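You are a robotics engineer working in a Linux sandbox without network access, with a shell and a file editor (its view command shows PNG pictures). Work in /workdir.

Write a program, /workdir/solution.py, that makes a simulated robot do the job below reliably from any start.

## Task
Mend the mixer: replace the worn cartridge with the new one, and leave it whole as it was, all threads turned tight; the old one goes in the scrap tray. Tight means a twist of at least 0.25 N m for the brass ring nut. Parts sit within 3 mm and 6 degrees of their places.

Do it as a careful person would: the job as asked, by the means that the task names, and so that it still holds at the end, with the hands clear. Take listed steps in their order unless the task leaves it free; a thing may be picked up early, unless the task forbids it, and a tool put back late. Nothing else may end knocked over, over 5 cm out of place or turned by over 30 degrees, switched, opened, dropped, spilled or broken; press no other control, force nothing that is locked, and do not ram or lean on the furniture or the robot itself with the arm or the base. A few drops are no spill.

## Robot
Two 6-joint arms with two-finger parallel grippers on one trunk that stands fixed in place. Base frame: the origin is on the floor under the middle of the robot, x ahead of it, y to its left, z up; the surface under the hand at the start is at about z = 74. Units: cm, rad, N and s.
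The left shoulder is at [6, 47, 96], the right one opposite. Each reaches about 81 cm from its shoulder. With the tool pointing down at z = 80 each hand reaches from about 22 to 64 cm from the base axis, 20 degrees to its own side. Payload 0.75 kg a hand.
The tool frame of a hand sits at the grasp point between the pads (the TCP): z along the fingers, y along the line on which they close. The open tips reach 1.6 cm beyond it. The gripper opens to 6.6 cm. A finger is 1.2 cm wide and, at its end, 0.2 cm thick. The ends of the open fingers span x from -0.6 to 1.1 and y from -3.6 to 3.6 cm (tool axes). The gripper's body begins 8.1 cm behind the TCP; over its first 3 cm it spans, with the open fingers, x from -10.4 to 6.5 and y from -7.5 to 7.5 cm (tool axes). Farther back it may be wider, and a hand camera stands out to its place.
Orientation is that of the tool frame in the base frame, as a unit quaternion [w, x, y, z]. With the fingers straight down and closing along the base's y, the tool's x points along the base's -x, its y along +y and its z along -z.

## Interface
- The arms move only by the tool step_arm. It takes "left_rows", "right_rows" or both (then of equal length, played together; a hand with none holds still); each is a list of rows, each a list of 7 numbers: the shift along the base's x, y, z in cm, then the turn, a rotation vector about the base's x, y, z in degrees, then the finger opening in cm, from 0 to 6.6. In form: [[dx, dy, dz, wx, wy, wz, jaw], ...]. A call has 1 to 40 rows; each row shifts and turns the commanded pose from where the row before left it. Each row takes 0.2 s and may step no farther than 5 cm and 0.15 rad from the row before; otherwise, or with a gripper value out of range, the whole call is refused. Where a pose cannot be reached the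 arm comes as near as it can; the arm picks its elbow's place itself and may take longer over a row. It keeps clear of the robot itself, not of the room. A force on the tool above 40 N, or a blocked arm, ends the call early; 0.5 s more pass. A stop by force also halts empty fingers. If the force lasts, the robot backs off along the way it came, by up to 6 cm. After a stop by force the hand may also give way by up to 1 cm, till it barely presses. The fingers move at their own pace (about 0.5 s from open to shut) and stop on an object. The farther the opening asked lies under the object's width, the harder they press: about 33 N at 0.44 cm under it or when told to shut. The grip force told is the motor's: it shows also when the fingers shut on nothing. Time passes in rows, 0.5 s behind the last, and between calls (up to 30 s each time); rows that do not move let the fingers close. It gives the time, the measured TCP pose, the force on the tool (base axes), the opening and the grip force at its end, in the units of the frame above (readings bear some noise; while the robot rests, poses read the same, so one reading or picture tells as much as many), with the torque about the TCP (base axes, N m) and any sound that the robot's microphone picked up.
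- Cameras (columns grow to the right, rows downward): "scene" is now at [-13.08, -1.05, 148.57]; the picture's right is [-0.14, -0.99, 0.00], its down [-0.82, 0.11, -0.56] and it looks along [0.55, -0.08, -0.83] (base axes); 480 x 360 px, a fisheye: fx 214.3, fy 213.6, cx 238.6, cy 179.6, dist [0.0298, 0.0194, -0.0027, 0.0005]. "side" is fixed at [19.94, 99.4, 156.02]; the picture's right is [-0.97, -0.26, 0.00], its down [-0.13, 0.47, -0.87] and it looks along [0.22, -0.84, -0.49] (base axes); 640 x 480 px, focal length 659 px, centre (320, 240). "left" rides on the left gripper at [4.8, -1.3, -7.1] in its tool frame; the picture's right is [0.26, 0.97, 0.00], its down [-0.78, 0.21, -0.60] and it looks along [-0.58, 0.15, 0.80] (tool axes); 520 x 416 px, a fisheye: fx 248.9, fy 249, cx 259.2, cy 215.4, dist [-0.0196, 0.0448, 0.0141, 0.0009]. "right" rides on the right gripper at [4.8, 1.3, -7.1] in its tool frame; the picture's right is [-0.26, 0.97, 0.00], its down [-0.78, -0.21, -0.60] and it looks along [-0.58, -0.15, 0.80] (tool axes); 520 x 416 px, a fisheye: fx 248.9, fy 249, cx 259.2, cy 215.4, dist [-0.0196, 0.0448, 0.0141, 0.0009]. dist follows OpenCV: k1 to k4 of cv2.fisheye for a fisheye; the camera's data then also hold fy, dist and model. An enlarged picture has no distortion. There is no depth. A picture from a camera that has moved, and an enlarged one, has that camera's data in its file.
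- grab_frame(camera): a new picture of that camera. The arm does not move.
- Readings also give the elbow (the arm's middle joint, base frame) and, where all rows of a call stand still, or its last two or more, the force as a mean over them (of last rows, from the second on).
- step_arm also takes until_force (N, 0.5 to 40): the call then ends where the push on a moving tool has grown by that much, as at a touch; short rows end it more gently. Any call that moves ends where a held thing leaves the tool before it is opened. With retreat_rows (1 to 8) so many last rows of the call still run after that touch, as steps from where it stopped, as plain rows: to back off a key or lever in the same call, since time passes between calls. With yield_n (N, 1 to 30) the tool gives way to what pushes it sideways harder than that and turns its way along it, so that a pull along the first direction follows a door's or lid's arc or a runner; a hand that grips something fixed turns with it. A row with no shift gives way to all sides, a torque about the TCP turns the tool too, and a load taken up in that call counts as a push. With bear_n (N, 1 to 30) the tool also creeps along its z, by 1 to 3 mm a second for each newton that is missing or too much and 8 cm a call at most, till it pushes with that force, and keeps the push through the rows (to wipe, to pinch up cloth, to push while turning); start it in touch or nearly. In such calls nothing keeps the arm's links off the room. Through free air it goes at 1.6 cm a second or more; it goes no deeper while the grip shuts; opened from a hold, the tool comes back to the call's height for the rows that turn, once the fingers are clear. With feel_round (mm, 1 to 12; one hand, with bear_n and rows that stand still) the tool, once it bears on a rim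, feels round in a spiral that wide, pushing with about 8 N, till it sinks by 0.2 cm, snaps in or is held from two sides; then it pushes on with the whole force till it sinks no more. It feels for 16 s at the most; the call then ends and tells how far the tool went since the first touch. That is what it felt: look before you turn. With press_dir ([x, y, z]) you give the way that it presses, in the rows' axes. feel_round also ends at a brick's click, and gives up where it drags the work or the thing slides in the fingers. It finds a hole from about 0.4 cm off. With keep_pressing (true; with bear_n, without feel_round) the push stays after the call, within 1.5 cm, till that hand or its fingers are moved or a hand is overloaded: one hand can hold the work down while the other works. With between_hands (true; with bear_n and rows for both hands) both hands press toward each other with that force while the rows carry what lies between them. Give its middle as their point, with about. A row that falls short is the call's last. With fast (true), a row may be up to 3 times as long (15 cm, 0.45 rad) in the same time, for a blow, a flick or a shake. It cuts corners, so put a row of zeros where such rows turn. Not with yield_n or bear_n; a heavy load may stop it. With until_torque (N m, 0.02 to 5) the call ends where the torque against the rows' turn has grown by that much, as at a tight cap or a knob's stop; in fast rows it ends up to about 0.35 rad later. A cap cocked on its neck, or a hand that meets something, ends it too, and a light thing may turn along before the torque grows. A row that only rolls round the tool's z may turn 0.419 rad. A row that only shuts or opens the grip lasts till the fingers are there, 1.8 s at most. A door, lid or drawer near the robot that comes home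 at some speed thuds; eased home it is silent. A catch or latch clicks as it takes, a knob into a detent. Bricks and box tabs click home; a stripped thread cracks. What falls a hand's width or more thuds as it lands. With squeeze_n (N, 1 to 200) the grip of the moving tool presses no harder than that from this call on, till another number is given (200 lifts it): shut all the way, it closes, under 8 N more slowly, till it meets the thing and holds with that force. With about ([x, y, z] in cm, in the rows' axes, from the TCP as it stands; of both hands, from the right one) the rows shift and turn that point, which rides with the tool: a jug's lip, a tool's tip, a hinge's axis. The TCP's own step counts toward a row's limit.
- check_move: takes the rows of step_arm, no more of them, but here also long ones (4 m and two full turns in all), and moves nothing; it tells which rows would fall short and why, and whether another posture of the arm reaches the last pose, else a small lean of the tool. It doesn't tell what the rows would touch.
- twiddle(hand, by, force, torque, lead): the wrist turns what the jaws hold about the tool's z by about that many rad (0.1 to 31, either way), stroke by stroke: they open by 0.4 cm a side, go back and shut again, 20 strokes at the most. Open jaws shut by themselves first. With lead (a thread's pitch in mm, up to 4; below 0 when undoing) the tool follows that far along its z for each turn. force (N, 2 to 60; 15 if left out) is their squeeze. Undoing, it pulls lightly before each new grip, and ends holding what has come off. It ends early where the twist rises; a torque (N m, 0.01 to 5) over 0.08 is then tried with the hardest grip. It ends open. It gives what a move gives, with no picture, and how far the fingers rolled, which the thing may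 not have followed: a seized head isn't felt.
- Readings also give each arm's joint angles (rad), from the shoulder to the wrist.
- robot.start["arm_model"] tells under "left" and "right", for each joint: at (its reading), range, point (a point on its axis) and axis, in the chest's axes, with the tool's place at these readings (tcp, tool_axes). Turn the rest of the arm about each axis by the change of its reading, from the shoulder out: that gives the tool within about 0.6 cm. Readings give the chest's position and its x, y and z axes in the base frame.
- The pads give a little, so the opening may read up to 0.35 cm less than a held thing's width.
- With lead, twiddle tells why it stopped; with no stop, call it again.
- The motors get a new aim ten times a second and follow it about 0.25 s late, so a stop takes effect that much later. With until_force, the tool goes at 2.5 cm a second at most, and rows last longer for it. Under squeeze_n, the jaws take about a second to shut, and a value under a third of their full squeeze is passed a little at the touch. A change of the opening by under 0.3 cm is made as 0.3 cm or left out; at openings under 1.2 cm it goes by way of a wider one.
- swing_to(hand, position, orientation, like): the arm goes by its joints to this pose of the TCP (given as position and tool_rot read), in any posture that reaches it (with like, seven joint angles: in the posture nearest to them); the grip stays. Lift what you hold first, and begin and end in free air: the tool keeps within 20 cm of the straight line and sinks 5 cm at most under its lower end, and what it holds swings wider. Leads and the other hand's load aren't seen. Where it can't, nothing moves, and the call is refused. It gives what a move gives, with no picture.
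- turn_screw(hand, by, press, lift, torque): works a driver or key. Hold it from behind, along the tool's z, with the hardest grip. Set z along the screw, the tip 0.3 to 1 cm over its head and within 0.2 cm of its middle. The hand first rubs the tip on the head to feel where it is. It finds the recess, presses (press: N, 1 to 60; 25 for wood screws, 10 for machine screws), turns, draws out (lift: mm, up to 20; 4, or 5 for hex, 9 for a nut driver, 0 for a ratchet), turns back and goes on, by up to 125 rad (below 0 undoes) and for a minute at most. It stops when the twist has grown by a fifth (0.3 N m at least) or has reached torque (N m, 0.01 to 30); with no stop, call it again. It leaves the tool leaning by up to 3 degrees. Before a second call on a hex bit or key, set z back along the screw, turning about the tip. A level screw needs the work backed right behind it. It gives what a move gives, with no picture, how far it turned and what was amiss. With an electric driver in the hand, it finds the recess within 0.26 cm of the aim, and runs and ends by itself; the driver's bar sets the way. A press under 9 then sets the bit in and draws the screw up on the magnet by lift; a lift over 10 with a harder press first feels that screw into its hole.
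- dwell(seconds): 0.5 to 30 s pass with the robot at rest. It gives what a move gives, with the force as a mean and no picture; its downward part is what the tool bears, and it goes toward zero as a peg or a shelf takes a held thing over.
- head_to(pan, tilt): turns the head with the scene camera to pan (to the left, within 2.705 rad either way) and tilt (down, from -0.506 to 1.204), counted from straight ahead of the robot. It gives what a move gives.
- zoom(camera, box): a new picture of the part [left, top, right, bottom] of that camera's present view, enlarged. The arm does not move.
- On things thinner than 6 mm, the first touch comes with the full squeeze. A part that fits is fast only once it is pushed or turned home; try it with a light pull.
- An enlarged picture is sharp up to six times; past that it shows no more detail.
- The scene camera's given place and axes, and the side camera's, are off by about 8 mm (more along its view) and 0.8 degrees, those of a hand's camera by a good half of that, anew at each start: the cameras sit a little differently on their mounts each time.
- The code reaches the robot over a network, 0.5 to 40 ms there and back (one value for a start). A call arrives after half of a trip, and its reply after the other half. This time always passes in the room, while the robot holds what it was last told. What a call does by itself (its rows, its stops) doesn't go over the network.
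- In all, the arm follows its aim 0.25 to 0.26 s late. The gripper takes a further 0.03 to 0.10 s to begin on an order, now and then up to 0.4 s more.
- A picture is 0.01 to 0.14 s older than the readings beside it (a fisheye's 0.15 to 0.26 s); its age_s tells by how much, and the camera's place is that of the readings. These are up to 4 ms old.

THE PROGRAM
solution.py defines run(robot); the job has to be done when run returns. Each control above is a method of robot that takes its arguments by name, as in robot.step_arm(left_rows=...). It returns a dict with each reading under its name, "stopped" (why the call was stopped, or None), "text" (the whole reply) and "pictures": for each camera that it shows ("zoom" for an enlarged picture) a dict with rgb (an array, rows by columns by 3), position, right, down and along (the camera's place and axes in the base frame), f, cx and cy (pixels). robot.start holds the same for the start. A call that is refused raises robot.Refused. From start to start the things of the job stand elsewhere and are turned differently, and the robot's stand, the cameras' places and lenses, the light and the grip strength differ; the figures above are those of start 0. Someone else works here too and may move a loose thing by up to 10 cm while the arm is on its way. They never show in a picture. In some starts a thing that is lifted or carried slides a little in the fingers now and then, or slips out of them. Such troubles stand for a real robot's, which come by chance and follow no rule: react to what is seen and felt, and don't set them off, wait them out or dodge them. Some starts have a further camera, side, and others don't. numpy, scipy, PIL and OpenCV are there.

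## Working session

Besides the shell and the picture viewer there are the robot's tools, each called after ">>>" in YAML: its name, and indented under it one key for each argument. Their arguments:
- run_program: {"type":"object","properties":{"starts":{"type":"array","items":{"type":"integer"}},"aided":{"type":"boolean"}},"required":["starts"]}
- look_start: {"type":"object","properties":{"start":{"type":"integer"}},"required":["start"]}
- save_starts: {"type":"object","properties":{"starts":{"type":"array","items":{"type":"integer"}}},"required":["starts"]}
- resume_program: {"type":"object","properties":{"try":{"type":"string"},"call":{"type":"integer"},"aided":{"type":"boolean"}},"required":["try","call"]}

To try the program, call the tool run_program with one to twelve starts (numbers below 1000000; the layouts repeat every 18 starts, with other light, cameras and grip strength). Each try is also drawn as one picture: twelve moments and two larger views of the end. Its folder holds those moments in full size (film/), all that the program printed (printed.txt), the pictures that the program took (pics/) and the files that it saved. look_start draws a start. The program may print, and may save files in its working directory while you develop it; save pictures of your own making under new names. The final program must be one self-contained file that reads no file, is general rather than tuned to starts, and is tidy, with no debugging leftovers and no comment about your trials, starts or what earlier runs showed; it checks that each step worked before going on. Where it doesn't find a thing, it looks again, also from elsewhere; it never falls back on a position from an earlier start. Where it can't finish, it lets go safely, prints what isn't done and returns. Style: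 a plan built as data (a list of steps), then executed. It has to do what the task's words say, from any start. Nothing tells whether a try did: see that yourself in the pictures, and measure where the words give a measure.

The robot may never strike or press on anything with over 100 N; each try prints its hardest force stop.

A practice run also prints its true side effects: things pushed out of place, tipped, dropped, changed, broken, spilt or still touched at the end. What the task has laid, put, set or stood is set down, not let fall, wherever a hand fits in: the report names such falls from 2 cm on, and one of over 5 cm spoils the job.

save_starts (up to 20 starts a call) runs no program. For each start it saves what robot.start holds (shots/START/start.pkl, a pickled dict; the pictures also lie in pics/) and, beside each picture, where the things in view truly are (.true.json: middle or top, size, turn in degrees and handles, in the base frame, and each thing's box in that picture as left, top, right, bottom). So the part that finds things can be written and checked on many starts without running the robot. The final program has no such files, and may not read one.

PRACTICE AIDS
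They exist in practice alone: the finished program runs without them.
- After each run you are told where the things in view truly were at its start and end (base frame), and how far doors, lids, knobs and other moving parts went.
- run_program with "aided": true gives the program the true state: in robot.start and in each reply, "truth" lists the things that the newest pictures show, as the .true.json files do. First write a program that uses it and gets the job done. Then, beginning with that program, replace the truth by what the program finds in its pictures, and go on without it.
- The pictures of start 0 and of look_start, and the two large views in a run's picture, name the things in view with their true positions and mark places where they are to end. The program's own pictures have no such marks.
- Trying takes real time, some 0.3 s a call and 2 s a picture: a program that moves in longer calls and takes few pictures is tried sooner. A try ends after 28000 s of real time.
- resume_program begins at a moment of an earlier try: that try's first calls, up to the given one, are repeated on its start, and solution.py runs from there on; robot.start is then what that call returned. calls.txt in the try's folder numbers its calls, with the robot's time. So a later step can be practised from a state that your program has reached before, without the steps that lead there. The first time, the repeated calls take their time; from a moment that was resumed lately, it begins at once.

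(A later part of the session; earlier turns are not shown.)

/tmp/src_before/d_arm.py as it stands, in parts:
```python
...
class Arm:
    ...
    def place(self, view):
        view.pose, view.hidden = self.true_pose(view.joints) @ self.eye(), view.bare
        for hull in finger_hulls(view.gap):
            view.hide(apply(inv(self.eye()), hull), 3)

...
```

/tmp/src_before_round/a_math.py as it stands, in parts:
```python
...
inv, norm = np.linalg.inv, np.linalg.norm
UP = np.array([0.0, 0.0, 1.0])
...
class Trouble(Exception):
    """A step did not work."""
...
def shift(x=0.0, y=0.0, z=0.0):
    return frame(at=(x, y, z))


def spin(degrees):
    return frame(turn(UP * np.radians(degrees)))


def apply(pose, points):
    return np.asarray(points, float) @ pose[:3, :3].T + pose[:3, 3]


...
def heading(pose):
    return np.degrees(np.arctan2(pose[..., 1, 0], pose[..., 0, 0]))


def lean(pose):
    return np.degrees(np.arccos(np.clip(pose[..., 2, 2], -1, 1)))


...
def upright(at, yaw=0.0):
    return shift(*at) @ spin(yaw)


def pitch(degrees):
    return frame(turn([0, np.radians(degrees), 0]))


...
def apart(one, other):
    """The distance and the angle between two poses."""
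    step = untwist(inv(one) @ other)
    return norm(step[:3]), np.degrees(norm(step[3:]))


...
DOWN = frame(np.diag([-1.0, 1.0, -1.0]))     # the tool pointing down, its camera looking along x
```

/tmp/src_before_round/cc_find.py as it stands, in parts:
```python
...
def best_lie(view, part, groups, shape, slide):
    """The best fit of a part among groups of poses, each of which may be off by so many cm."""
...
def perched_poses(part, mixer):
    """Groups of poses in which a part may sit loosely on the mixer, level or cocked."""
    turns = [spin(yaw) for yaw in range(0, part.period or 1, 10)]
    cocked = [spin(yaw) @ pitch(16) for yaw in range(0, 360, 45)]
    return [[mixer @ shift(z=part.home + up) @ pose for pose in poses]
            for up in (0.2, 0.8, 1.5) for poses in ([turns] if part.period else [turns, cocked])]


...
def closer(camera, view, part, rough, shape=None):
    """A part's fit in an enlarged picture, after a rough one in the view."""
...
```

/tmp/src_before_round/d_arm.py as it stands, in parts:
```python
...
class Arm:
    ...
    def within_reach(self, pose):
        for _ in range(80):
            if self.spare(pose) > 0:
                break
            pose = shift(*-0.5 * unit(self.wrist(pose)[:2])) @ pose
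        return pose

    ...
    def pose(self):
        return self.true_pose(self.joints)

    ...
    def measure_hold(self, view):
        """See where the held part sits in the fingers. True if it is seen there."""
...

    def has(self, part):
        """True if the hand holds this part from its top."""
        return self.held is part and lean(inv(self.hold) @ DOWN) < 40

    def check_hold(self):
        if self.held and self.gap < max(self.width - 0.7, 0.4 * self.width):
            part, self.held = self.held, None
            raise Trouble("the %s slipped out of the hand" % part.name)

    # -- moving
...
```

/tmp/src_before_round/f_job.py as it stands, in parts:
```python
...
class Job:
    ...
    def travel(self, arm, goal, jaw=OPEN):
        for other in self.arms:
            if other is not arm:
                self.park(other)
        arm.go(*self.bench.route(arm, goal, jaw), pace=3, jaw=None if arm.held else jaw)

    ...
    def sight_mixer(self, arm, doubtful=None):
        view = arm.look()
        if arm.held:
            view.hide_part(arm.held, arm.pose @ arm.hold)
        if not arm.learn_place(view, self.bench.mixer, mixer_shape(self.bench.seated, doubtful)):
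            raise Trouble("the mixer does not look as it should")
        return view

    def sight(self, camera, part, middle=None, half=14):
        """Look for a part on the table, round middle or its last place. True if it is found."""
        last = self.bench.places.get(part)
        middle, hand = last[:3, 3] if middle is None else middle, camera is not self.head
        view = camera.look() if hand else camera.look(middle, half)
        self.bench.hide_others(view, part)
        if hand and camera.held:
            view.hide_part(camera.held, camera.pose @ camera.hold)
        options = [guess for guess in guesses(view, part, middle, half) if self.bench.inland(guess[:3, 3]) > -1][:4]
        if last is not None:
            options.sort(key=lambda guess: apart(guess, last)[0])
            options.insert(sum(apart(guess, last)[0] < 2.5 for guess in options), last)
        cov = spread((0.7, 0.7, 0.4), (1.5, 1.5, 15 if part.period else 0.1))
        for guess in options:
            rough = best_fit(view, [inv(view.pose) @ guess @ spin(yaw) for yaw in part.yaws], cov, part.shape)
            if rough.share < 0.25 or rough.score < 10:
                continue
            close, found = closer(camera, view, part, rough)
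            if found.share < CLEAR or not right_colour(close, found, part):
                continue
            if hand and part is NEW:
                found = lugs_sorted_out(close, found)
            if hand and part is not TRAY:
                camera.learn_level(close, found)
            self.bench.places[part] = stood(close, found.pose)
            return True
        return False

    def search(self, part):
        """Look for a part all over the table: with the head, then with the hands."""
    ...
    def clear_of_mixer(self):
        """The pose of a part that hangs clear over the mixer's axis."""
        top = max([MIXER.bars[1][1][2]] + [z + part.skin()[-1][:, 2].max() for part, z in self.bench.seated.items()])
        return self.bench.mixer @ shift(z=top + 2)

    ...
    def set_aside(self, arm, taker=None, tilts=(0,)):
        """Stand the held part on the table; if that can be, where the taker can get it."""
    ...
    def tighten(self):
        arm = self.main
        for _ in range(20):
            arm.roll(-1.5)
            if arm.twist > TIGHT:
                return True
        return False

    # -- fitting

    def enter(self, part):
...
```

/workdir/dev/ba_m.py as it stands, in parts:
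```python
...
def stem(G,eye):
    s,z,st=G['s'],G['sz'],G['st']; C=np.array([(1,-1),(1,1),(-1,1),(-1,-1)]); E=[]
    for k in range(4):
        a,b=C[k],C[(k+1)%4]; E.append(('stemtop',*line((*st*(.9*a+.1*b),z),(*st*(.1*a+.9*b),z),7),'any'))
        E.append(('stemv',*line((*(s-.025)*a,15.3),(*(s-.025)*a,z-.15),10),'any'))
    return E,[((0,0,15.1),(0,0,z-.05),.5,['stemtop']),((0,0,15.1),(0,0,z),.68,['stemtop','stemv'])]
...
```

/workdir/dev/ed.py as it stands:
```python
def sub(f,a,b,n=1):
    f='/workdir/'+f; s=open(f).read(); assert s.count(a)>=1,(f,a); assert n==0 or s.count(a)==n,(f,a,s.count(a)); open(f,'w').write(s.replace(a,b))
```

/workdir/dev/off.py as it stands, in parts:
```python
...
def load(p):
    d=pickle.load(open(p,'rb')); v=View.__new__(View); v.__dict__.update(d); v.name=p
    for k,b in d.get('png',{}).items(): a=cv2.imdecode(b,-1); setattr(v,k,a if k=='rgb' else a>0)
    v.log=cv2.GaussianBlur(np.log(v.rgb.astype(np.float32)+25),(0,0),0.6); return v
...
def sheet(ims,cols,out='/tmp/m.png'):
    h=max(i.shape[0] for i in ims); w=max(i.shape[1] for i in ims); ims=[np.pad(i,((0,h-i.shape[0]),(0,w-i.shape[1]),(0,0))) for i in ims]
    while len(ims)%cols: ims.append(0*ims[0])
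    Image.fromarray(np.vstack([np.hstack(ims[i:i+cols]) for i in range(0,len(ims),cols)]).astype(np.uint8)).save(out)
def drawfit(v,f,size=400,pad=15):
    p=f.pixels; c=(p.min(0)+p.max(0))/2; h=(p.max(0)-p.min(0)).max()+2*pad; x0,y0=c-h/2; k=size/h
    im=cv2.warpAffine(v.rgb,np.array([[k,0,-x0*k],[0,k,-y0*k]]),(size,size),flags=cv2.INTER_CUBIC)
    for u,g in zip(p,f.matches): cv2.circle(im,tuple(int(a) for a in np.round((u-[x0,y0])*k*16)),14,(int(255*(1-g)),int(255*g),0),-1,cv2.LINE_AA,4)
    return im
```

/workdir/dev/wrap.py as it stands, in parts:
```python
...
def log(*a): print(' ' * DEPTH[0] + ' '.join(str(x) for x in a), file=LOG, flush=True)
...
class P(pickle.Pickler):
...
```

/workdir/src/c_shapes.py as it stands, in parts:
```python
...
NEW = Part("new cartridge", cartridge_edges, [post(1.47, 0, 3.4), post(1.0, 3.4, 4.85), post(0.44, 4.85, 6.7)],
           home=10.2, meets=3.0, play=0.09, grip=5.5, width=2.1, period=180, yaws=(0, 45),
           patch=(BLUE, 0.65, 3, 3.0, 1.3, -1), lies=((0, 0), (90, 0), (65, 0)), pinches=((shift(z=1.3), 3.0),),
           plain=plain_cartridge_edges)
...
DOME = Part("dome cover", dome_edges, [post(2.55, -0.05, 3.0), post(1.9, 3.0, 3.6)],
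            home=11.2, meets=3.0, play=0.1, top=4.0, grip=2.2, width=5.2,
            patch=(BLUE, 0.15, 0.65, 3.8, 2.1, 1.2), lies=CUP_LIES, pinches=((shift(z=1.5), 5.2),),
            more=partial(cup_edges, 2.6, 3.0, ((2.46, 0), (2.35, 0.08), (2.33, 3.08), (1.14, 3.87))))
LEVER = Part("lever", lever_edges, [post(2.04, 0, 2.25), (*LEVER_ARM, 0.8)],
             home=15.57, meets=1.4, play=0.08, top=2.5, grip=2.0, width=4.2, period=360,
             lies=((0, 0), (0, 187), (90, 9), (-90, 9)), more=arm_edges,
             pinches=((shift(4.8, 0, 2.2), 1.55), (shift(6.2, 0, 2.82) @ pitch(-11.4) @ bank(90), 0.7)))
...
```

```bash
cd /workdir && cat > /tmp/e.py <<'EOF'
exec(open('dev/ed.py').read())
sub('src/d_arm.py','''        if self.held and self.gap < max(self.width - 0.7, 0.4 * self.width):
            part, self.held = self.held, None
            raise Trouble("the %s slipped out of the hand" % part.name)
''','''        """Notice if the held part is gone, or has slid on to a thinner place."""
        if self.held and self.gap < 0.25:
            part, self.held = self.held, None
            raise Trouble("the %s slipped out of the hand" % part.name)
        if self.held and self.gap < self.width - 0.7:
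            self.hold, self.width = shift(z=max(1.3 - self.slid(), 0)) @ self.hold, self.gap

    def slid(self):
        """How much nearer to the fingers' ends the held part is than it should be."""
        return apply(self.hold, UP * self.held.grip)[2] if self.has(self.held) else 0.0
''')
sub('src/f_job.py','''        arm = self.main
        yaws = np.arange(0, 360, part.period or 10)
        yaw = min(yaws, key=lambda yaw: abs(arm.askew(self.bench.mixer @ spin(yaw) @ inv(arm.hold))))
        self.travel(arm, arm.within_reach(self.clear_of_mixer() @ spin(yaw) @ inv(arm.hold)))
        for _ in range(10):
            if not arm.measure_hold(self.sight_mixer(arm)):
                self.set_aside(arm)
                raise Trouble("the %s was not seen in the hand as it should be" % part.name)
''','''        arm = self.main
        askew = {yaw: abs(arm.askew(self.bench.mixer @ spin(yaw) @ inv(arm.hold))) for yaw in range(0, 360, part.period or 10)}
        yaw = 0 if part is DOME and askew[0] < 100 and arm.tilt() < 8 else min(askew, key=askew.get)
        self.travel(arm, arm.within_reach(self.clear_of_mixer() @ spin(yaw) @ inv(arm.hold)))
        for _ in range(10):
            if not arm.measure_hold(self.sight_mixer(arm)) or part is NEW and (arm.slid() > 0.7 or arm.tilt() > 6):
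                self.set_aside(arm)
                raise Trouble("the %s did not sit well in the hand" % part.name)
''')
sub('src/d_arm.py','''    def has(self, part):
        """True if the hand holds this part from its top."""
        return self.held is part and lean(inv(self.hold) @ DOWN) < 40
''','''    def tilt(self):
        """The angle between the fingers and the held part's axis."""
        return lean(inv(self.hold) @ DOWN)

    def has(self, part):
        """True if the hand holds this part from its top."""
        return self.held is part and self.tilt() < 40
''')
sub('src/f_job.py','''        if last is not None:
            options.sort(key=lambda guess: apart(guess, last)[0])
''','''        if last is not None:
            options = [guess if part.period else upright(guess[:3, 3], heading(last)) for guess in options]
            options.sort(key=lambda guess: apart(guess, last)[0])
''')
EOF
python3 /tmp/e.py && ./build.sh dev/wrap.py && cat dev/r.sh
```

```text
#!/bin/bash
# r.sh RUN [max]: the story of the rescues in a run
grep "DROP\|= over\|= fallen\|!!\|> hand_over\|> pick_up\|> set_down\|Error\|^==== end" runs/$1/log.txt | sed -n '/DROP\|!!/,$p' | sed 's/  */ /g; s/z\[0. 0.\] //; s/\[ /[/g; s/ foot.*tilt/ tilt/; s/<true#[0-9]*/<t/' | cut -c1-130 | uniq | head -${2:-40}
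```

>>> run_program:
  starts: [219,222,225,228,229,230,231,232,233]
  aided: true

```text
start 219: the program ran to its end; ended at 1102 s after 655 calls; force stops 0; side effects: none; picture: runs/048_start219/film.png
truly, at the start (base frame, cm): new cartridge middle [39.1, 6.5, 77.4], turned -81.0 degrees; dome cover middle [47.0, -12.0, 87.2], turned -125.0 degrees; mixer lever middle [49.6, -13.8, 91.4], turned -125.0 degrees; scrap tray top [55.6, 17.9, 74.4], turned 94.0 degrees; scrap tray middle [55.6, 17.9, 75.2], turned 94.0 degrees
truly, at the end (base frame, cm): new cartridge middle [47.0, -12.0, 87.6], turned -125.0 degrees; brass ring nut middle [47.0, -12.0, 87.2], turned -34.0 degrees; dome cover middle [47.0, -12.0, 87.2], turned -124.0 degrees; mixer lever middle [49.6, -13.9, 91.4], turned -126.0 degrees; worn cartridge middle [55.3, 17.5, 77.8], turned -75.0 degrees; scrap tray top [55.6, 17.9, 74.4], turned 94.0 degrees
The mixer is mended.

start 222: the program ran to its end; ended at 851 s after 565 calls; force stops 0; side effects: none; picture: runs/048_start222/film.png
truly, at the start (base frame, cm): new cartridge middle [56.8, -3.6, 77.4], turned 146.0 degrees; dome cover middle [47.0, -22.0, 87.2], turned -125.0 degrees; mixer lever middle [49.6, -23.8, 91.4], turned -125.0 degrees; scrap tray top [45.5, 9.1, 74.4], turned -83.0 degrees; scrap tray middle [45.5, 9.1, 75.2], turned -83.0 degrees
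truly, at the end (base frame, cm): new cartridge middle [47.0, -22.0, 87.6], turned 55.0 degrees; brass ring nut middle [47.0, -22.0, 87.2], turned -39.0 degrees; dome cover middle [47.0, -22.0, 87.2], turned -124.0 degrees; mixer lever middle [49.6, -23.8, 91.4], turned -125.0 degrees; worn cartridge middle [45.6, 9.0, 77.8], turned -89.0 degrees; scrap tray top [45.5, 9.1, 74.4], turned -83.0 degrees
The mixer is mended.

start 225: the program ran to its end; ended at 1042 s after 687 calls; force stops 0; side effects: none; picture: runs/048_start225/film.png
truly, at the start (base frame, cm): new cartridge middle [47.6, -2.9, 77.4], turned 107.0 degrees; dome cover middle [47.0, -17.0, 87.2], turned -125.0 degrees; mixer lever middle [49.6, -18.8, 91.4], turned -125.0 degrees; scrap tray top [51.5, 9.3, 74.4], turned -88.0 degrees; scrap tray middle [51.5, 9.3, 75.2], turned -88.0 degrees
truly, at the end (base frame, cm): new cartridge middle [47.0, -17.0, 87.6], turned 54.0 degrees; dome cover middle [47.0, -17.0, 87.2], turned -124.0 degrees; mixer lever middle [49.6, -18.8, 91.4], turned -125.0 degrees; worn cartridge middle [51.4, 9.1, 77.8], turned -61.0 degrees; scrap tray top [51.5, 9.3, 74.4], turned -88.0 degrees
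put the new cartridge in: the new cartridge did not sit well in the hand
screw the ring nut on: the ring nut slipped out of the hand
The mixer is mended.

start 228: the program ran to its end; ended at 1004 s after 578 calls; force stops 0; side effects: none; picture: runs/048_start228/film.png
truly, at the start (base frame, cm): new cartridge middle [49.9, -7.1, 77.4], turned 0.0 degrees; dome cover middle [42.0, -22.0, 87.2], turned -125.0 degrees; mixer lever middle [44.6, -23.8, 91.4], turned -125.0 degrees; scrap tray top [35.3, 11.3, 74.4], turned -78.0 degrees; scrap tray middle [35.3, 11.3, 75.2], turned -78.0 degrees
truly, at the end (base frame, cm): new cartridge middle [42.0, -22.0, 87.6], turned 55.0 degrees; brass ring nut middle [52.7, -27.6, 75.0], turned -46.0 degrees; dome cover middle [35.2, -8.5, 76.0], turned -105.0 degrees; mixer lever middle [33.5, -34.6, 75.9], turned -105.0 degrees; worn cartridge middle [35.1, 11.2, 77.8], turned -75.0 degrees; scrap tray top [35.3, 11.3, 74.4], turned -78.0 degrees; dome nut middle [56.0, 47.0, 75.0], turned 90.0 degrees; ring burr middle [56.0, 54.5, 75.0], turned -90.0 degrees
screw the ring nut on: the right hand cannot get at the ring nut
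screw the ring nut on: the right hand cannot get at the ring nut
screw the ring nut on: the right hand cannot get at the ring nut
screw the ring nut on: the right hand cannot get at the ring nut
screw the ring nut on: the right hand cannot get at the ring nut
screw the ring nut on: the right hand cannot get at the ring nut
Not done: screw the ring nut on; press the dome cover on; press the lever on

start 229: the program ran to its end; ended at 688 s after 302 calls; force stops 0; side effects: none; picture: runs/048_start229/film.png
truly, at the start (base frame, cm): new cartridge middle [34.7, 1.6, 77.4], turned -159.0 degrees; dome cover middle [42.0, -12.0, 87.2], turned -125.0 degrees; mixer lever middle [44.6, -13.8, 91.4], turned -125.0 degrees; scrap tray top [32.7, 18.7, 74.4], turned -94.0 degrees; scrap tray middle [32.7, 18.7, 75.2], turned -94.0 degrees
truly, at the end (base frame, cm): new cartridge middle [34.7, 1.6, 77.4], turned -159.0 degrees; dome cover middle [42.0, -12.0, 87.2], turned -125.0 degrees; mixer lever middle [44.5, -13.5, 88.4], turned -133.0 degrees; worn cartridge middle [42.0, -12.0, 87.6], turned -125.0 degrees; scrap tray top [32.7, 18.7, 74.4], turned -94.0 degrees; scrap tray middle [32.7, 18.7, 75.2], turned -94.0 degrees
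take the lever off: the lever slipped out of the hand
take the lever off: the lever is not seen
take the lever off: the lever is not seen
take the lever off: the lever is not seen
take the lever off: the lever is not seen
take the lever off: the lever is not seen
Not done: take the lever off; take the dome cover off; take the ring nut off; put the worn cartridge in the scrap tray; put the new cartridge in; screw the ring nut on; press the dome cover on; press the lever on

start 230: the program ran to its end; ended at 779 s after 507 calls; force stops 0; side effects: none; picture: runs/048_start230/film.png
truly, at the start (base frame, cm): new cartridge middle [35.8, -7.9, 77.4], turned 76.0 degrees; dome cover middle [42.0, -22.0, 87.2], turned -125.0 degrees; mixer lever middle [44.6, -23.8, 91.4], turned -125.0 degrees; scrap tray top [34.2, 3.1, 74.4], turned 106.0 degrees; dome nut middle [56.0, 47.0, 75.0], turned 90.0 degrees; ring burr middle [56.0, 54.5, 75.0], turned -90.0 degrees; burr shaft middle [55.5, 63.0, 79.8], turned -90.0 degrees; setting wheel middle [64.5, 47.0, 74.4], turned -90.0 degrees; crank knob middle [73.5, 48.5, 76.1], turned 90.0 degrees
truly, at the end (base frame, cm): new cartridge middle [42.0, -22.0, 87.6], turned 55.0 degrees; dome cover middle [42.0, -22.0, 87.2], turned -125.0 degrees; mixer lever middle [44.7, -23.8, 91.4], turned -124.0 degrees; worn cartridge middle [34.3, 3.0, 77.8], turned -104.0 degrees; scrap tray top [34.2, 3.1, 74.4], turned 106.0 degrees; dome nut middle [56.0, 47.0, 75.0], turned 90.0 degrees; ring burr middle [56.0, 54.5, 75.0], turned -90.0 degrees; burr shaft middle [55.5, 63.0, 79.8], turned -90.0 degrees
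The mixer is mended.

start 231: the program ran to its end; ended at 979 s after 607 calls; force stops 0; side effects: none; picture: runs/048_start231/film.png
truly, at the start (base frame, cm): new cartridge middle [47.9, 7.1, 77.4], turned -83.0 degrees; dome cover middle [47.0, -17.0, 87.2], turned -125.0 degrees; mixer lever middle [49.6, -18.8, 91.4], turned -125.0 degrees; scrap tray top [51.9, 19.5, 74.4], turned 119.0 degrees; scrap tray middle [51.9, 19.5, 75.2], turned 119.0 degrees; fork grid middle [68.5, -45.5, 75.3], turned 0.0 degrees
truly, at the end (base frame, cm): new cartridge middle [47.0, -17.0, 87.6], turned -125.0 degrees; dome cover middle [47.0, -17.0, 87.2], turned -125.0 degrees; mixer lever middle [49.6, -18.8, 91.4], turned -125.0 degrees; worn cartridge middle [52.1, 19.5, 77.8], turned -61.0 degrees; scrap tray top [51.9, 19.5, 74.4], turned 119.0 degrees
The mixer is mended.

start 232: the program ran to its end; ended at 942 s after 592 calls; force stops 0; side effects: none; picture: runs/048_start232/film.png
truly, at the start (base frame, cm): new cartridge middle [52.3, -4.3, 77.4], turned 48.0 degrees; dome cover middle [47.0, -17.0, 87.2], turned -125.0 degrees; mixer lever middle [49.6, -18.8, 91.4], turned -125.0 degrees; scrap tray top [52.3, 10.7, 74.4], turned -129.0 degrees; scrap tray middle [52.3, 10.7, 75.2], turned -129.0 degrees; fork grid middle [68.5, -45.5, 75.3], turned 0.0 degrees
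truly, at the end (base frame, cm): new cartridge middle [47.0, -17.0, 87.6], turned 55.0 degrees; dome cover middle [47.0, -17.0, 87.2], turned -133.0 degrees; mixer lever middle [49.7, -18.8, 91.4], turned -124.0 degrees; worn cartridge middle [51.6, 11.5, 77.8], turned -76.0 degrees; scrap tray top [52.3, 10.7, 74.4], turned -129.0 degrees
The mixer is mended.

start 233: the program ran to its end; ended at 894 s after 574 calls; force stops 0; side effects: none; picture: runs/048_start233/film.png
truly, at the start (base frame, cm): new cartridge middle [29.0, -8.5, 77.4], turned 59.0 degrees; dome cover middle [42.0, -12.0, 87.2], turned -125.0 degrees; mixer lever middle [44.6, -13.8, 91.4], turned -125.0 degrees; scrap tray top [43.9, 7.4, 74.4], turned 71.0 degrees; scrap tray middle [43.9, 7.4, 75.2], turned 71.0 degrees
truly, at the end (base frame, cm): new cartridge middle [42.0, -12.0, 87.6], turned 55.0 degrees; brass ring nut middle [42.0, -12.0, 87.2], turned 34.0 degrees; dome cover middle [42.0, -12.0, 87.2], turned -126.0 degrees; mixer lever middle [44.6, -13.9, 91.4], turned -126.0 degrees; worn cartridge middle [45.3, 8.1, 77.8], turned -90.0 degrees; scrap tray top [43.9, 7.4, 74.4], turned 71.0 degrees
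The mixer is mended.
```

```bash
cd /workdir; dev/r.sh 048_start229 24; echo; grep -n "= sight ring\|= mixer\|!!\|==== 9" runs/048_start228/log.txt | cut -c1-170 | head -20; ls runs/048_start229 runs/048_start229/film | grep -v "^v" | tr '\n' ' '
```

```text
 !! the lever slipped out of the hand
 = over 0.00 [23.76 16.29 74.77] lean 90 <t [44.5, -13.5, 88.4] tilt 81>
 = over 0.26 [43.41 -12.63 89.24] lean 7 <t [44.5, -13.5, 88.4] tilt 81>
 = over 0.00 [25.77 26.45 75.55] lean 166 <t [44.5, -13.5, 88.4] tilt 81>
 = over 0.22 [32.29 21.47 75.66] lean 172 <t [44.5, -13.5, 88.4] tilt 81>
 = over 0.00 [23.2 9.73 76.8 ] lean 84 <t [44.5, -13.5, 88.4] tilt 81>
 = over 0.15 [37.15 1.4 75.12] lean 167 <t [44.5, -13.5, 88.4] tilt 81>
 !! the lever is not seen
 = over 0.27 [26.17 19.5 75.44] lean 91 <t [44.5, -13.5, 88.4] tilt 81>
 = over 0.27 [43.33 -12.63 89.72] lean 7 <t [44.5, -13.5, 88.4] tilt 81>
 = over 0.00 [25.66 19.61 75.41] lean 165 <t [44.5, -13.5, 88.4] tilt 81>
 = over 0.21 [36.43 15.33 75.68] lean 86 <t [44.5, -13.5, 88.4] tilt 81>
 = over 0.00 [23.29 9.59 77.01] lean 83 <t [44.5, -13.5, 88.4] tilt 81>
 !! the lever is not seen
 = over 0.00 [25.69 18.07 76.03] lean 176 <t [44.5, -13.5, 88.4] tilt 81>
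 = over 0.28 [43.37 -12.67 89.75] lean 11 <t [44.5, -13.5, 88.4] tilt 81>
 = over 0.17 [36.23 20.74 75.35] lean 87 <t [44.5, -13.5, 88.4] tilt 81>
 = over 0.00 [25.53 24.7 75.4 ] lean 176 <t [44.5, -13.5, 88.4] tilt 81>
 = over 0.22 [32.51 10.55 75.4 ] lean 98 <t [44.5, -13.5, 88.4] tilt 81>
 = over 0.22 [26.73 25.26 75.81] lean 171 <t [44.5, -13.5, 88.4] tilt 81>
 > pick_up right lever @172
 = fallen False [43.37 -12.67 89.75] lean 11 <t [44.5, -13.5, 88.4] tilt 81>
 = over 0.00 [25.63 16.66 75.99] lean 169 <t [44.5, -13.5, 88.4] tilt 81>
 = over 0.27 [43.28 -12.6 89.67] lean 11 <t [44.5, -13.5, 88.4] tilt 81>

8: = mixer [ 41.99 -22.73  74.  ] z[0. 0.] yaw -35.0 <true#7 [42.0, -22.0, 87.2] foot 85.2 yaw -35.0 tilt 0> ['17.3/-179', '16.7/-88', '22.6/10']
343:   = sight ring nut [ 55.8  -19.94  74.  ] z[0. 0.] yaw -135.0 <true#189 [55.9, -19.3, 75.0] foot 74.0 yaw 35.0 tilt 0>
587:==== 9 screw the ring nut on @310 t=508.5
602:      = sight ring nut [ 52.7  -28.25  74.  ] z[0. 0.] yaw -135.0 <true#315 [52.7, -27.6, 75.0] foot 74.0 yaw 44.0 tilt 0>
603:    !! the right hand cannot get at the ring nut
614:      !! the right hand cannot get at the ring nut
816:      !! the right hand cannot get at the ring nut
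1204:      !! the right hand cannot get at the ring nut
1215:      !! the right hand cannot get at the ring nut
1596:      !! the right hand cannot get at the ring nut
runs/048_start229: calls.txt ck0.pkl ck12.pkl ck301.pkl ck36.pkl ck7.pkl ck9.pkl film film.png log.txt pics printed.txt solution.py  runs/048_start229/film: 00_0s.png 01_24s.png 02_49s.png 03_72s.png 04_108s.png 05_156s.png 06_219s.png 07_276s.png 08_357s.png 09_456s.png 10_568s.png 11_688s.png 
```

View /workdir/runs/048_start229/film.png

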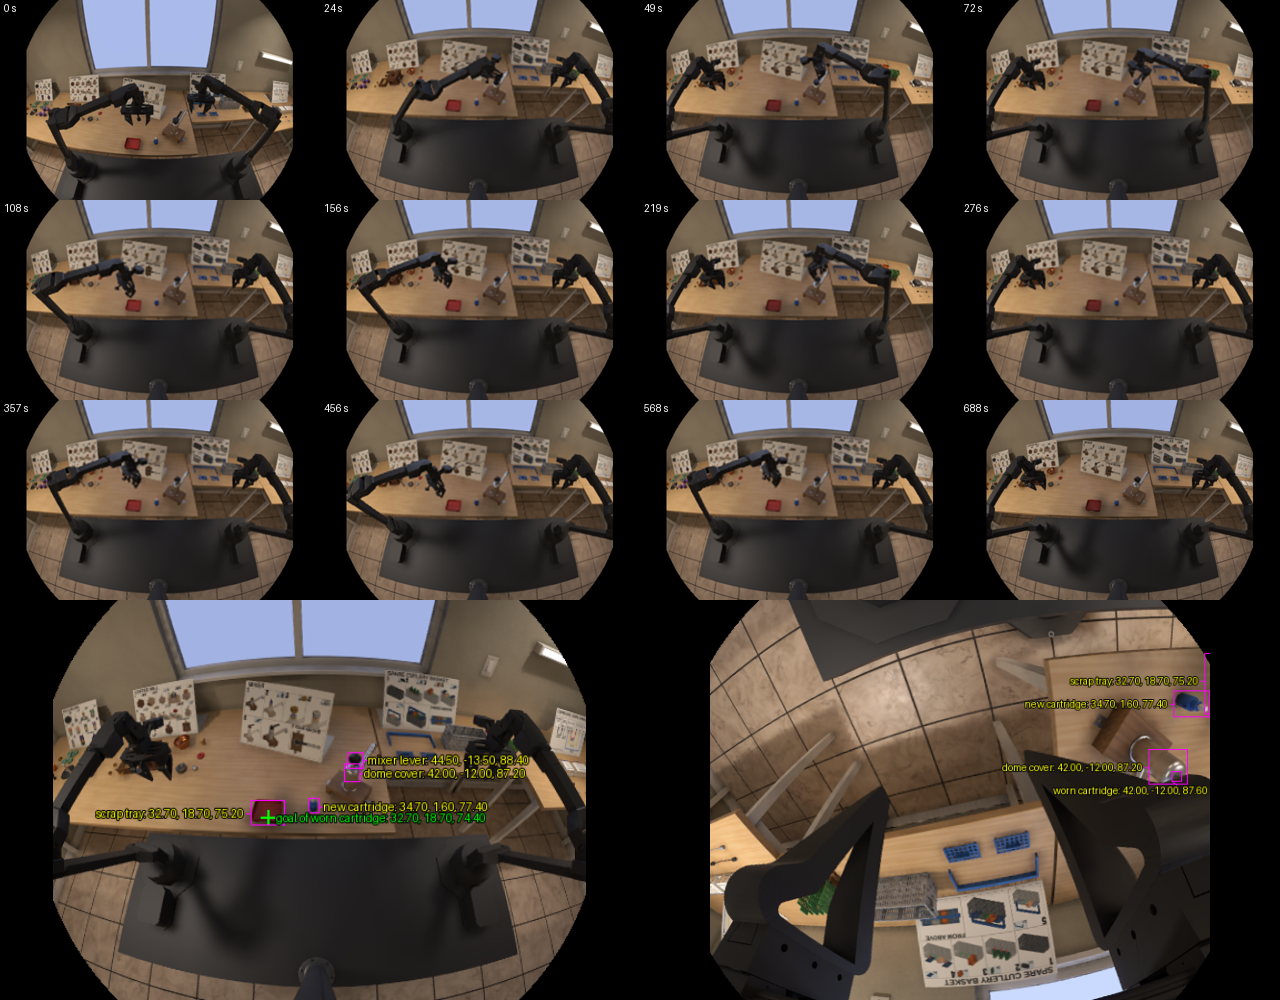

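```bash
cd /workdir && sed -n '/==== 4/,/slipped/p' runs/048_start229/log.txt | tail -8 | cut -c1-220; grep -n -B40 "= over 0.2[678] \[43" runs/048_start229/log.txt | grep "fit v" | awk '{print $3}' | uniq | tr '\n' ' '; cat > /tmp/t1.py <<'EOF'
exec(open('/workdir/dev/off.py').read())
import re
L=open('/workdir/runs/048_start229/log.txt').read().split('\n')
i=[k for k,l in enumerate(L) if re.search(r'= over 0.2\d \[43',l)][0]
n=int(re.search(r'fit v(\d+)',L[i-1]).group(1))
ims=[cv2.resize(load(f'/workdir/runs/048_start229/v{k}.pkl').rgb,(520,520)) for k in (n-2,n-1,n)]
sheet(ims,3)
EOF
python3 /tmp/t1.py
```

```text
   #48 r n2 d[0. 0. 0.] w[0. 0. 0.]  t=76.4 p=[42.2, -11.77, 91.5] F=[2.0, 1.6, 6.9] Tz=-0.02 gap=4.08 gf=32.8 
   > rise  right 3.33 pace=0.50 @48
    #49 r n11 d[ 0.02 -0.    4.85] w[ 1.1 -1.2 -0.2]  t=79.2 p=[42.0, -11.91, 94.31] F=[0.2, 1.2, -7.8] Tz=-0.07 gap=4.15 gf=1.9 heard: pop
 > set_aside  right @49
  > set_down  right [ 31.03 -22.59  74.  ] z[0. 0.] yaw -15.0 @49
   > travel  right [ 31.3  -22.67  79.19] z[-0.2  0.2] yaw 164.8 @49
    #50 r n13 d[-12.57  -9.84 -17.04] w[-0.9  1.4 21.9]  t=80.8 p=[41.99, -11.81, 94.94] F=[-8.8, -8.0, -1.4] Tz=0.03 gap=0.0 gf=25.9 stopped in row 1 (right hand): the held thing left the tool; the commanded pose is now
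    !! the lever slipped out of the handTraceback (most recent call last):
  File "/tmp/t1.py", line 4, in <module>
    i=[k for k,l in enumerate(L) if re.search(r'= over 0.2\d \[43',l)][0]
      ~~~~~~~~~~~~~~~~~~~~~~~~~~~~~~~~~~~~~~~~~~~~~~~~~~~~~~~~~~~~~~~~^^^
IndexError: list index out of range
```

View /tmp/m.png

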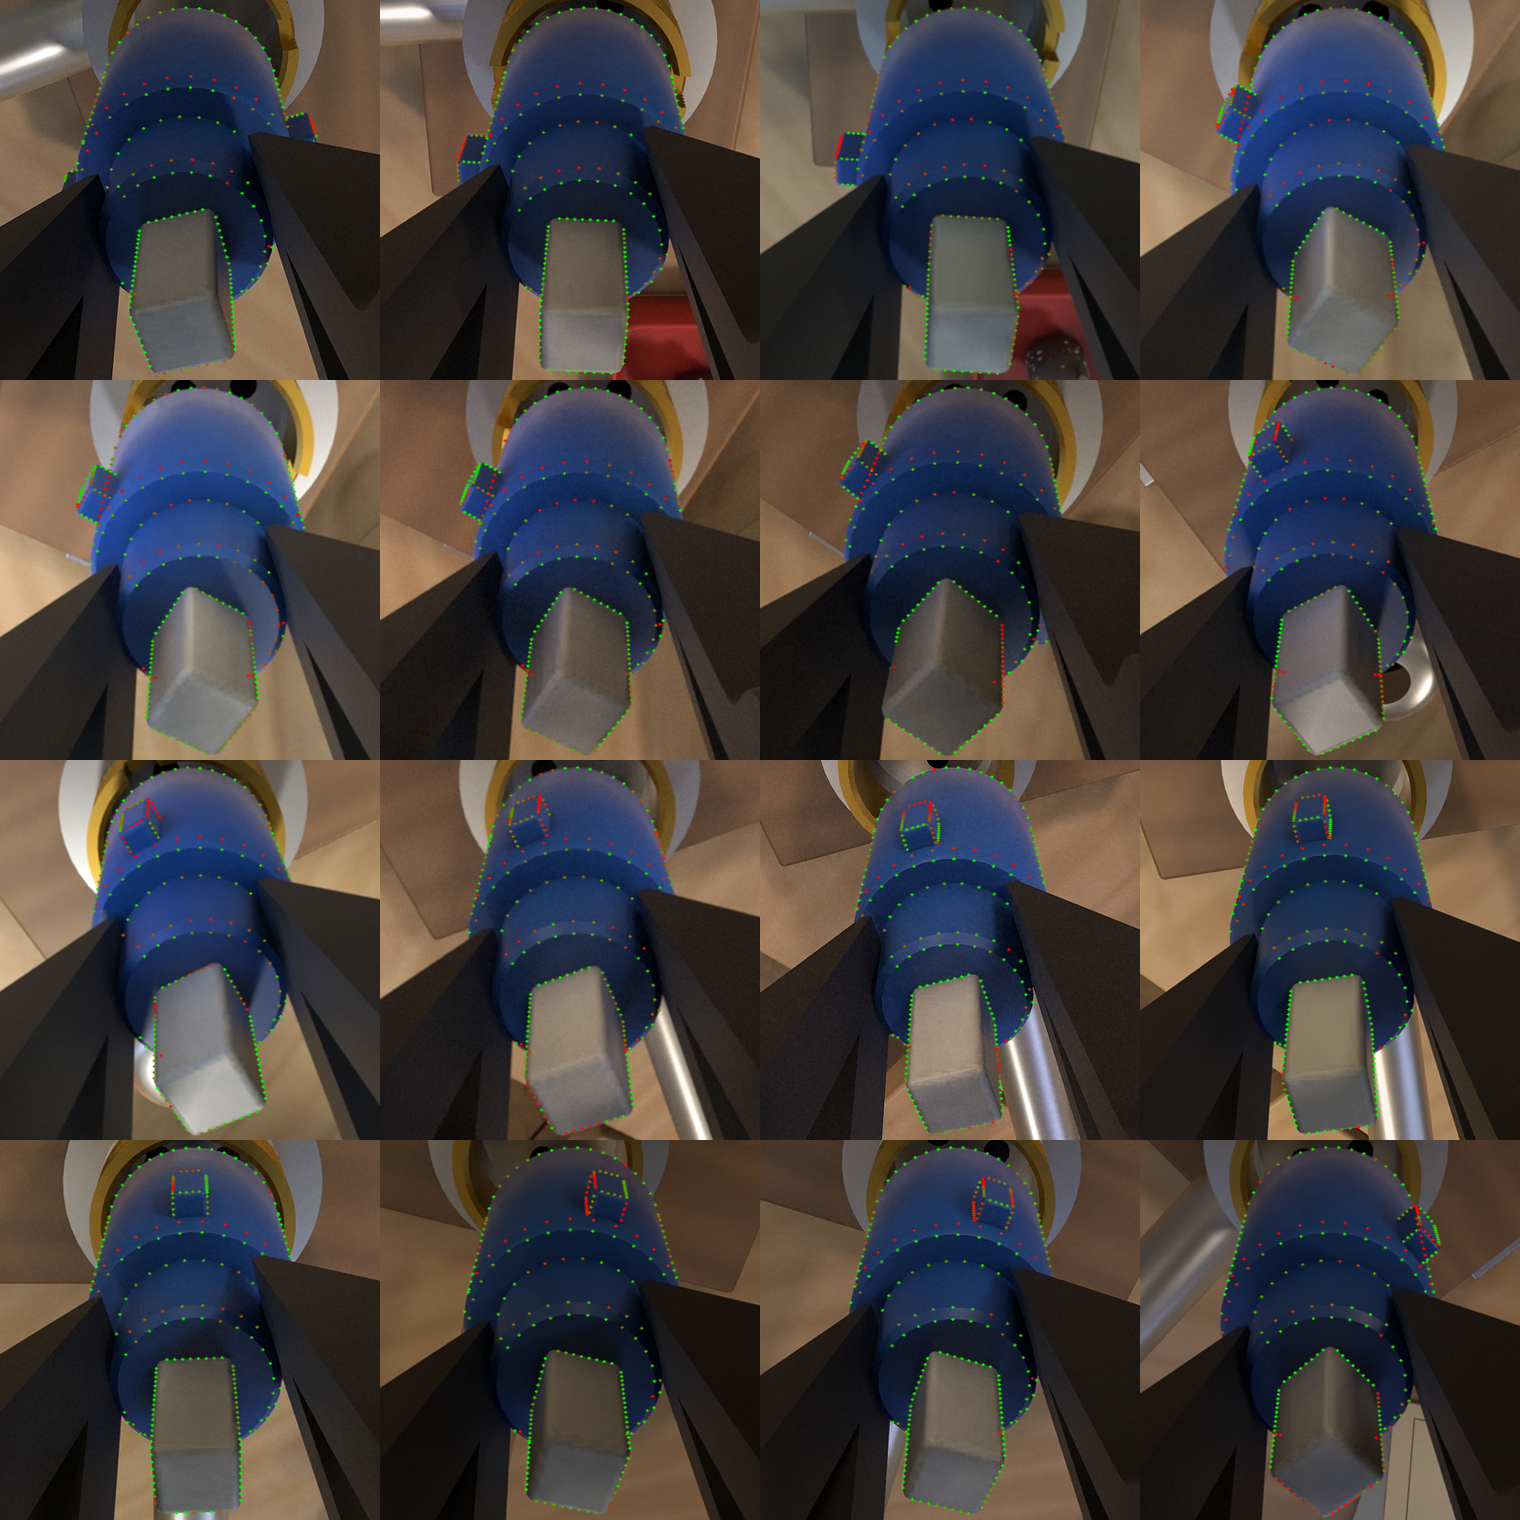

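```bash
cd /workdir && sed -i 's/\\\[43/\\[ *43/' /tmp/t1.py && rm /tmp/m.png && python3 /tmp/t1.py && ls -la /tmp/m.png
```

```text
-rw-r--r-- 1 agent agent 1148113 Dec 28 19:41 /tmp/m.png
```

View /tmp/m.png

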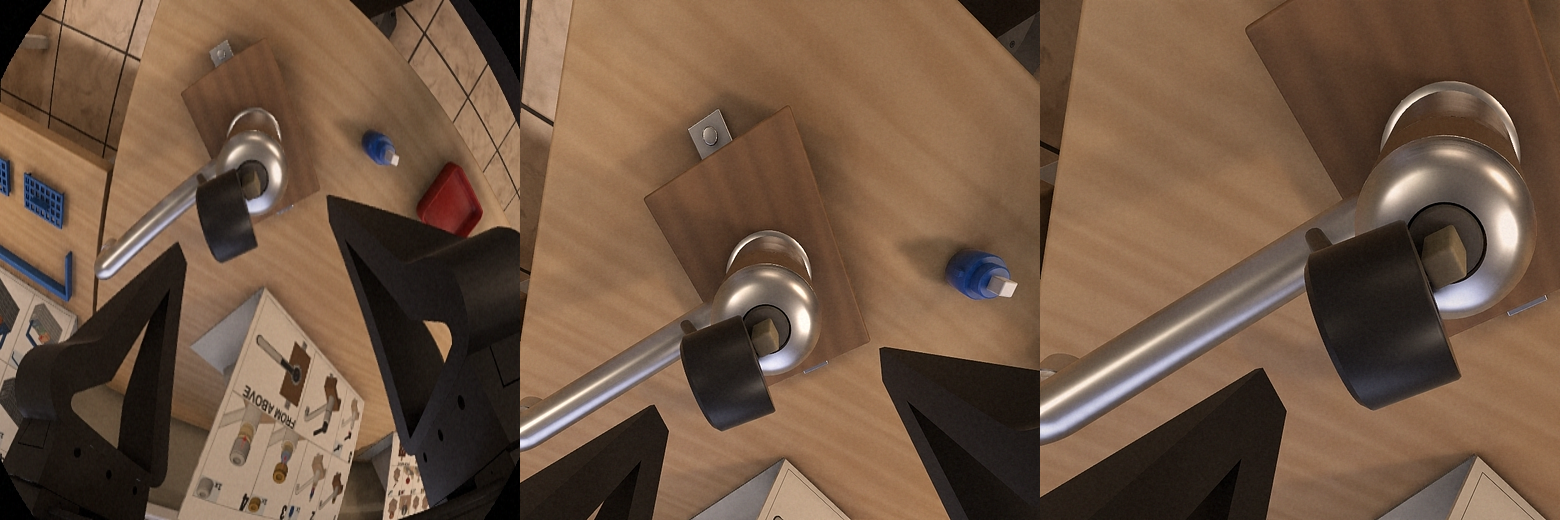

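```bash
cd /workdir && for r in 038_start7 039_start112 045_start220 045_start222 048_start225; do echo == $r; grep -m1 -B9 "slipped" runs/$r/log.txt | grep -v "fit v\|dwel\|= place" | tail -6 | sed 's/  */ /g; s/Tz=[^ ]* //; s/ w\[[^]]*\]//' | cut -c1-190; grep -m2 -A12 "slipped" runs/$r/log.txt | grep -m1 heard | sed 's/.*heard/heard/' ; dev/r.sh $r 30 | grep -m1 "= over"; done; cat dev/inject.py
```

```text
== 038_start7
 = hold lever [ 0.3 -0. 2.02] z[-0.3 -0. ] yaw -179.7 at [ 43.05 -17.49 92.92] z[-0. -0.] yaw -36.1 <true#62 [44.6, -18.9, 94.8] foot 92.8 yaw -35.0 tilt 0>
 > set_aside right @62
 > set_down right [ 30.35 -29.03 74. ] z[0. 0.] yaw -60.0 @62
 > travel right [ 30.5 -29.29 79.22] z[-0.2 0.2] yaw 120.3 @62
 #63 r n34 d[-12.88 -11.55 -17.2 ] t=108.5 p=[35.13, -23.94, 97.57] F=[0.6, 0.0, 0.8] gap=0.0 gf=25.9 heard: thud, thud | stopped in row 12 (right hand): the held thing left the tool; the co
 !! the lever slipped out of the hand
heard: thud
== 039_start112
 #354 r n5 d[-0.05 -0.01 -2.89] t=602.1 p=[39.08, -24.88, 75.99] F=[1.3, 1.6, 4.7] gap=6.59 gf=0.0 
 = z 76.12 strain 0.07
 #355 r n2 d[0. 0. 0.] t=603.6 p=[39.09, -24.95, 75.88] F=[-5.3, -4.8, 5.7] gap=4.33 gf=33.2 
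 > rise right 3.50 @355
 #356 r n5 d[0.6 0.37 4.69] t=605.7 p=[39.02, -25.13, 79.26] F=[2.6, 0.6, 0.7] gap=0.0 gf=23.8 stopped in row 5 (right hand): the held thing left the tool; the commanded pose is now the meas
 !! the ring nut slipped out of the hand
== 045_start220
 #522 r n5 d[-0.12 -0.01 -2.94] t=878.8 p=[29.14, -23.28, 76.07] F=[0.4, -0.1, 3.0] gap=6.29 gf=0.0 
 = z 76.03 strain 0.03
 #523 r n2 d[0. 0. 0.] t=880.0 p=[29.11, -23.31, 75.99] F=[-2.0, -1.7, 5.5] gap=4.08 gf=33.4 
 > rise right 3.50 @523
 #524 r n5 d[0.53 0.4 4.4 ] t=882.2 p=[29.16, -23.48, 79.55] F=[-0.2, -0.8, 0.8] gap=0.0 gf=26.1 stopped in row 5 (right hand): the held thing left the tool; the commanded pose is now the me
 !! the lever slipped out of the hand
 = over 0.73 [29.54 -22.32 74.04] lean 0 <t [30.5, -25.4, 75.9] tilt 0>
== 045_start222
 #210 r n5 d[ 0. -0.05 -2.86] t=374.7 p=[46.99, -22.14, 90.23] F=[1.2, 0.3, 5.1] gap=6.52 gf=0.0 
 = z 89.85 strain 0.15
 #211 r n2 d[0. 0. 0.] t=375.8 p=[47.07, -22.26, 90.15] F=[3.9, 1.4, 7.4] gap=1.96 gf=33.1 
 > rise right 4.90 pace=0.50 @211
 #212 r n15 d[0.08 0.12 6.34] t=379.3 p=[46.84, -22.28, 94.65] F=[2.5, 1.3, -7.1] gap=0.8 gf=33.4 
 !! the worn cartridge slipped out of the hand
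 = over 0.11 [43.5 -16.02 79.33] lean 4 <t [47.0, -22.0, 88.2] tilt 0>
== 048_start225
 #426 r n5 d[ 0.09 -0.05 -2.88] t=653.7 p=[35.27, -14.07, 76.53] F=[0.4, 1.3, 5.1] gap=6.6 gf=0.1 
 = z 76.09 strain 0.04
 #427 r n2 d[0. 0. 0.] t=655.4 p=[35.27, -14.07, 76.49] F=[-7.0, -6.9, 6.1] gap=4.39 gf=33.0 
 > rise right 3.50 @427
 #428 r n6 d[0.3 0.48 4.86] t=657.7 p=[35.08, -14.11, 79.85] F=[5.4, 6.7, -0.5] gap=0.0 gf=25.6 stopped in row 6 (right hand): the held thing left the tool; the commanded pose is now the mea
 !! the ring nut slipped out of the hand
 = over 0.62 [34.45 -15.37 74.02] lean 2 <t [35.3, -14.4, 75.0] tilt 0>

# dev only: imitate a slip-out by opening the fingers during a carry.  DROPS = {start: [(step, kind), ...]}
DROPS = {}; NOW = dict(step=-1, todo=[], job=None)
WHEN = {'top': lambda h, r, k, n: r < 1.5 and h > NOW['top'] - 0.3,
        'high': lambda h, r, k, n: r > 6 and h > 11,
        'mid': lambda h, r, k, n: r > 9 and 6 < h < 9 and k > 4,
        'low': lambda h, r, k, n: h < 5 and k > 5 and n > 7,
        'lift': lambda h, r, k, n: 2.5 < h < 5 and n < 8}
_play = Arm.play
def play(s, rows, **o):
    todo = [d for d in NOW['todo'] if d[0] == NOW['step']]
    if s.held and todo and not o and (len(todo[0]) < 3 or todo[0][2] == s.name):
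        B = NOW['job'].bench; NOW['top'] = NOW['job'].clear_of_mixer()[2, 3] - TABLE
        at = (s.pose @ s.hold)[:3, 3] + np.cumsum(np.array(rows)[:, :3], 0)
        ks = [k for k, p in enumerate(at) if WHEN[todo[0][1]](p[2] - TABLE, norm((p - B.mixer[:3, 3])[:2]), k, len(at))]
        if ks:
            k = ks[0]; NOW['todo'].remove(todo[0]); rest = rows[k + 2:]; rows = [list(r) for r in rows[:k + 2]]
            for r in rows[k:]: r[6] = min(s.width + 0.5, 6.6)
            log('DROP', s.held.name, todo[0], at[k])
            rows += [[0] * 6 + [rows[-1][6]]] * 2
            part, s.held = s.held, None
            _play(s, rows); s.held = part
            reply = _play(s, [[0] * 6 + [0]] * 2)
            return _play(s, rest) if rest else reply
    return _play(s, rows, **o)
Arm.play = play
_attempt2 = attempt
def attempt(job, name, step, *things):
    if NOW['job'] is None:
        for k, v in DROPS.items():
            if norm(np.array(KEY[k]) - [*job.robot.start['left_position'], *job.robot.start['right_position']]) < 0.3: NOW['todo'] = list(v)
    NOW['job'] = job; NOW['step'] = [p[0] for p in PLAN].index(name)
    return _attempt2(job, name, step, *things)
KEY = {0: [28.6, 3.32, 105.8, 33.4, -25.14, 109.78], 1: [32.2, 14.46, 105.88, 31.95, -15.06, 105.94], 2: [27.8, 7.69, 109.96, 32.42, -13.86, 105.92], 3: [28.12, 6.54, 105.81, 30.17, -18.45, 110.95], 4: [27.58, 8.78, 109.01, 33.89, -24.45, 105.98], 5: [26.52, 11.58, 108.19, 31.54, -15.74, 105.95], 6: [28.86, -0.08, 105.76, 33.16, -25.36, 109.44], 7: [28.82, 0.85, 105.74, 40.74, -34.82, 106.03], 8: [28.06, 6.83, 105.79, 35.02, -22.77, 105.92], 9: [27.87, 7.49, 105.88, 30.13, -18.35, 108.04], 10: [27.78, 7.79, 105.86, 26.39, -11.68, 108.63], 11: [28.29, 5.46, 105.8, 29.61, -19.21, 109.37], 12: [28.57, 3.99, 105.78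, 28.47, -30.65, 118.61], 13: [27.88, 7.63, 105.82, 28.96, -20.32, 112.19], 14: [39.67, 47.1, 111.88, 34.3, -33.11, 112.45], 15: [28.57, 3.75, 105.78, 28.18, -21.47, 113.47], 16: [28.12, 6.69, 105.82, 28.41, -21.04, 112.71], 17: [28.09, 6.67, 108.0, 36.18, -30.48, 109.1]}
```

```bash
cd /workdir && cat > /tmp/e.py <<'EOF'
exec(open('dev/ed.py').read())
sub('src/cc_find.py','''    """Groups of poses in which a part may sit loosely on the mixer, level or cocked."""
    turns = [spin(yaw) for yaw in range(0, part.period or 1, 10)]
    cocked = [spin(yaw) @ pitch(16) for yaw in range(0, 360, 45)]
    return [[mixer @ shift(z=part.home + up) @ pose for pose in poses]
            for up in (0.2, 0.8, 1.5) for poses in ([turns] if part.period else [turns, cocked])]
''','''    """Groups of poses in which a part may sit loosely on the mixer: level, cocked, or hung on the stem."""
    turns = [spin(yaw) for yaw in range(0, part.period or 1, 10)]
    cocked = [spin(yaw) @ pitch(16) for yaw in range(0, 360, 45)]
    groups = [[shift(z=up) @ pose for pose in poses]
              for up in (0.2, 0.8, 1.5) for poses in ([turns] if part.period else [turns, cocked])]
    if part is LEVER:
        groups += [[pose @ shift(0.4, 0, 1.6) @ pitch(down) for pose in turns] for down in range(15, 100, 15)]
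    return [[mixer @ shift(z=part.home) @ pose for pose in poses] for poses in groups]
''')
EOF
python3 /tmp/e.py; cat > /tmp/t1.py <<'EOF'
exec(open('/workdir/dev/off.py').read())
import re
L=open('/workdir/runs/048_start229/log.txt').read().split('\n')
m=[l for l in L if '= mixer' in l][0]; g=re.search(r'\[(.*?)\].*?yaw (\S+)',m); mixer=upright(np.array(g.group(1).split(),float),float(g.group(2)))
ims=[]
for i in [k for k,l in enumerate(L) if re.search(r'= over 0.2\d \[ *43',l)][:3]:
    n=int(re.search(r'fit v(\d+)',L[i-1]).group(1)); v=load(f'/workdir/runs/048_start229/v{n-1}.pkl'); c=load(f'/workdir/runs/048_start229/v{n}.pkl')
    t=time.time(); f=best_lie(v,LEVER,perched_poses(LEVER,mixer),LEVER.any_way,0.5)
    class C: enlarge=staticmethod(lambda p:c)
    _,g=closer(C,v,LEVER,f,LEVER.any_way); P=inv(mixer)@c.pose@g.pose
    print(f'{f.whole:.2f} {g.whole:.2f}',P[:3,3],lean(P),np.degrees(P[2,1]),time.time()-t); ims.append(drawfit(c,g,450))
sheet(ims,3)
EOF
python3 /tmp/t1.py
```

```text
0.53 0.48 [ 0.57  0.41 17.51] 80.35328185026421 1.2564814635916384 6.529326915740967
0.56 0.58 [ 0.66  0.55 17.27] 81.18976234672067 2.2963742365415323 6.491208553314209
0.54 0.51 [ 0.39  0.24 17.83] 80.66140225469006 4.282653809918849 6.570685148239136
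```

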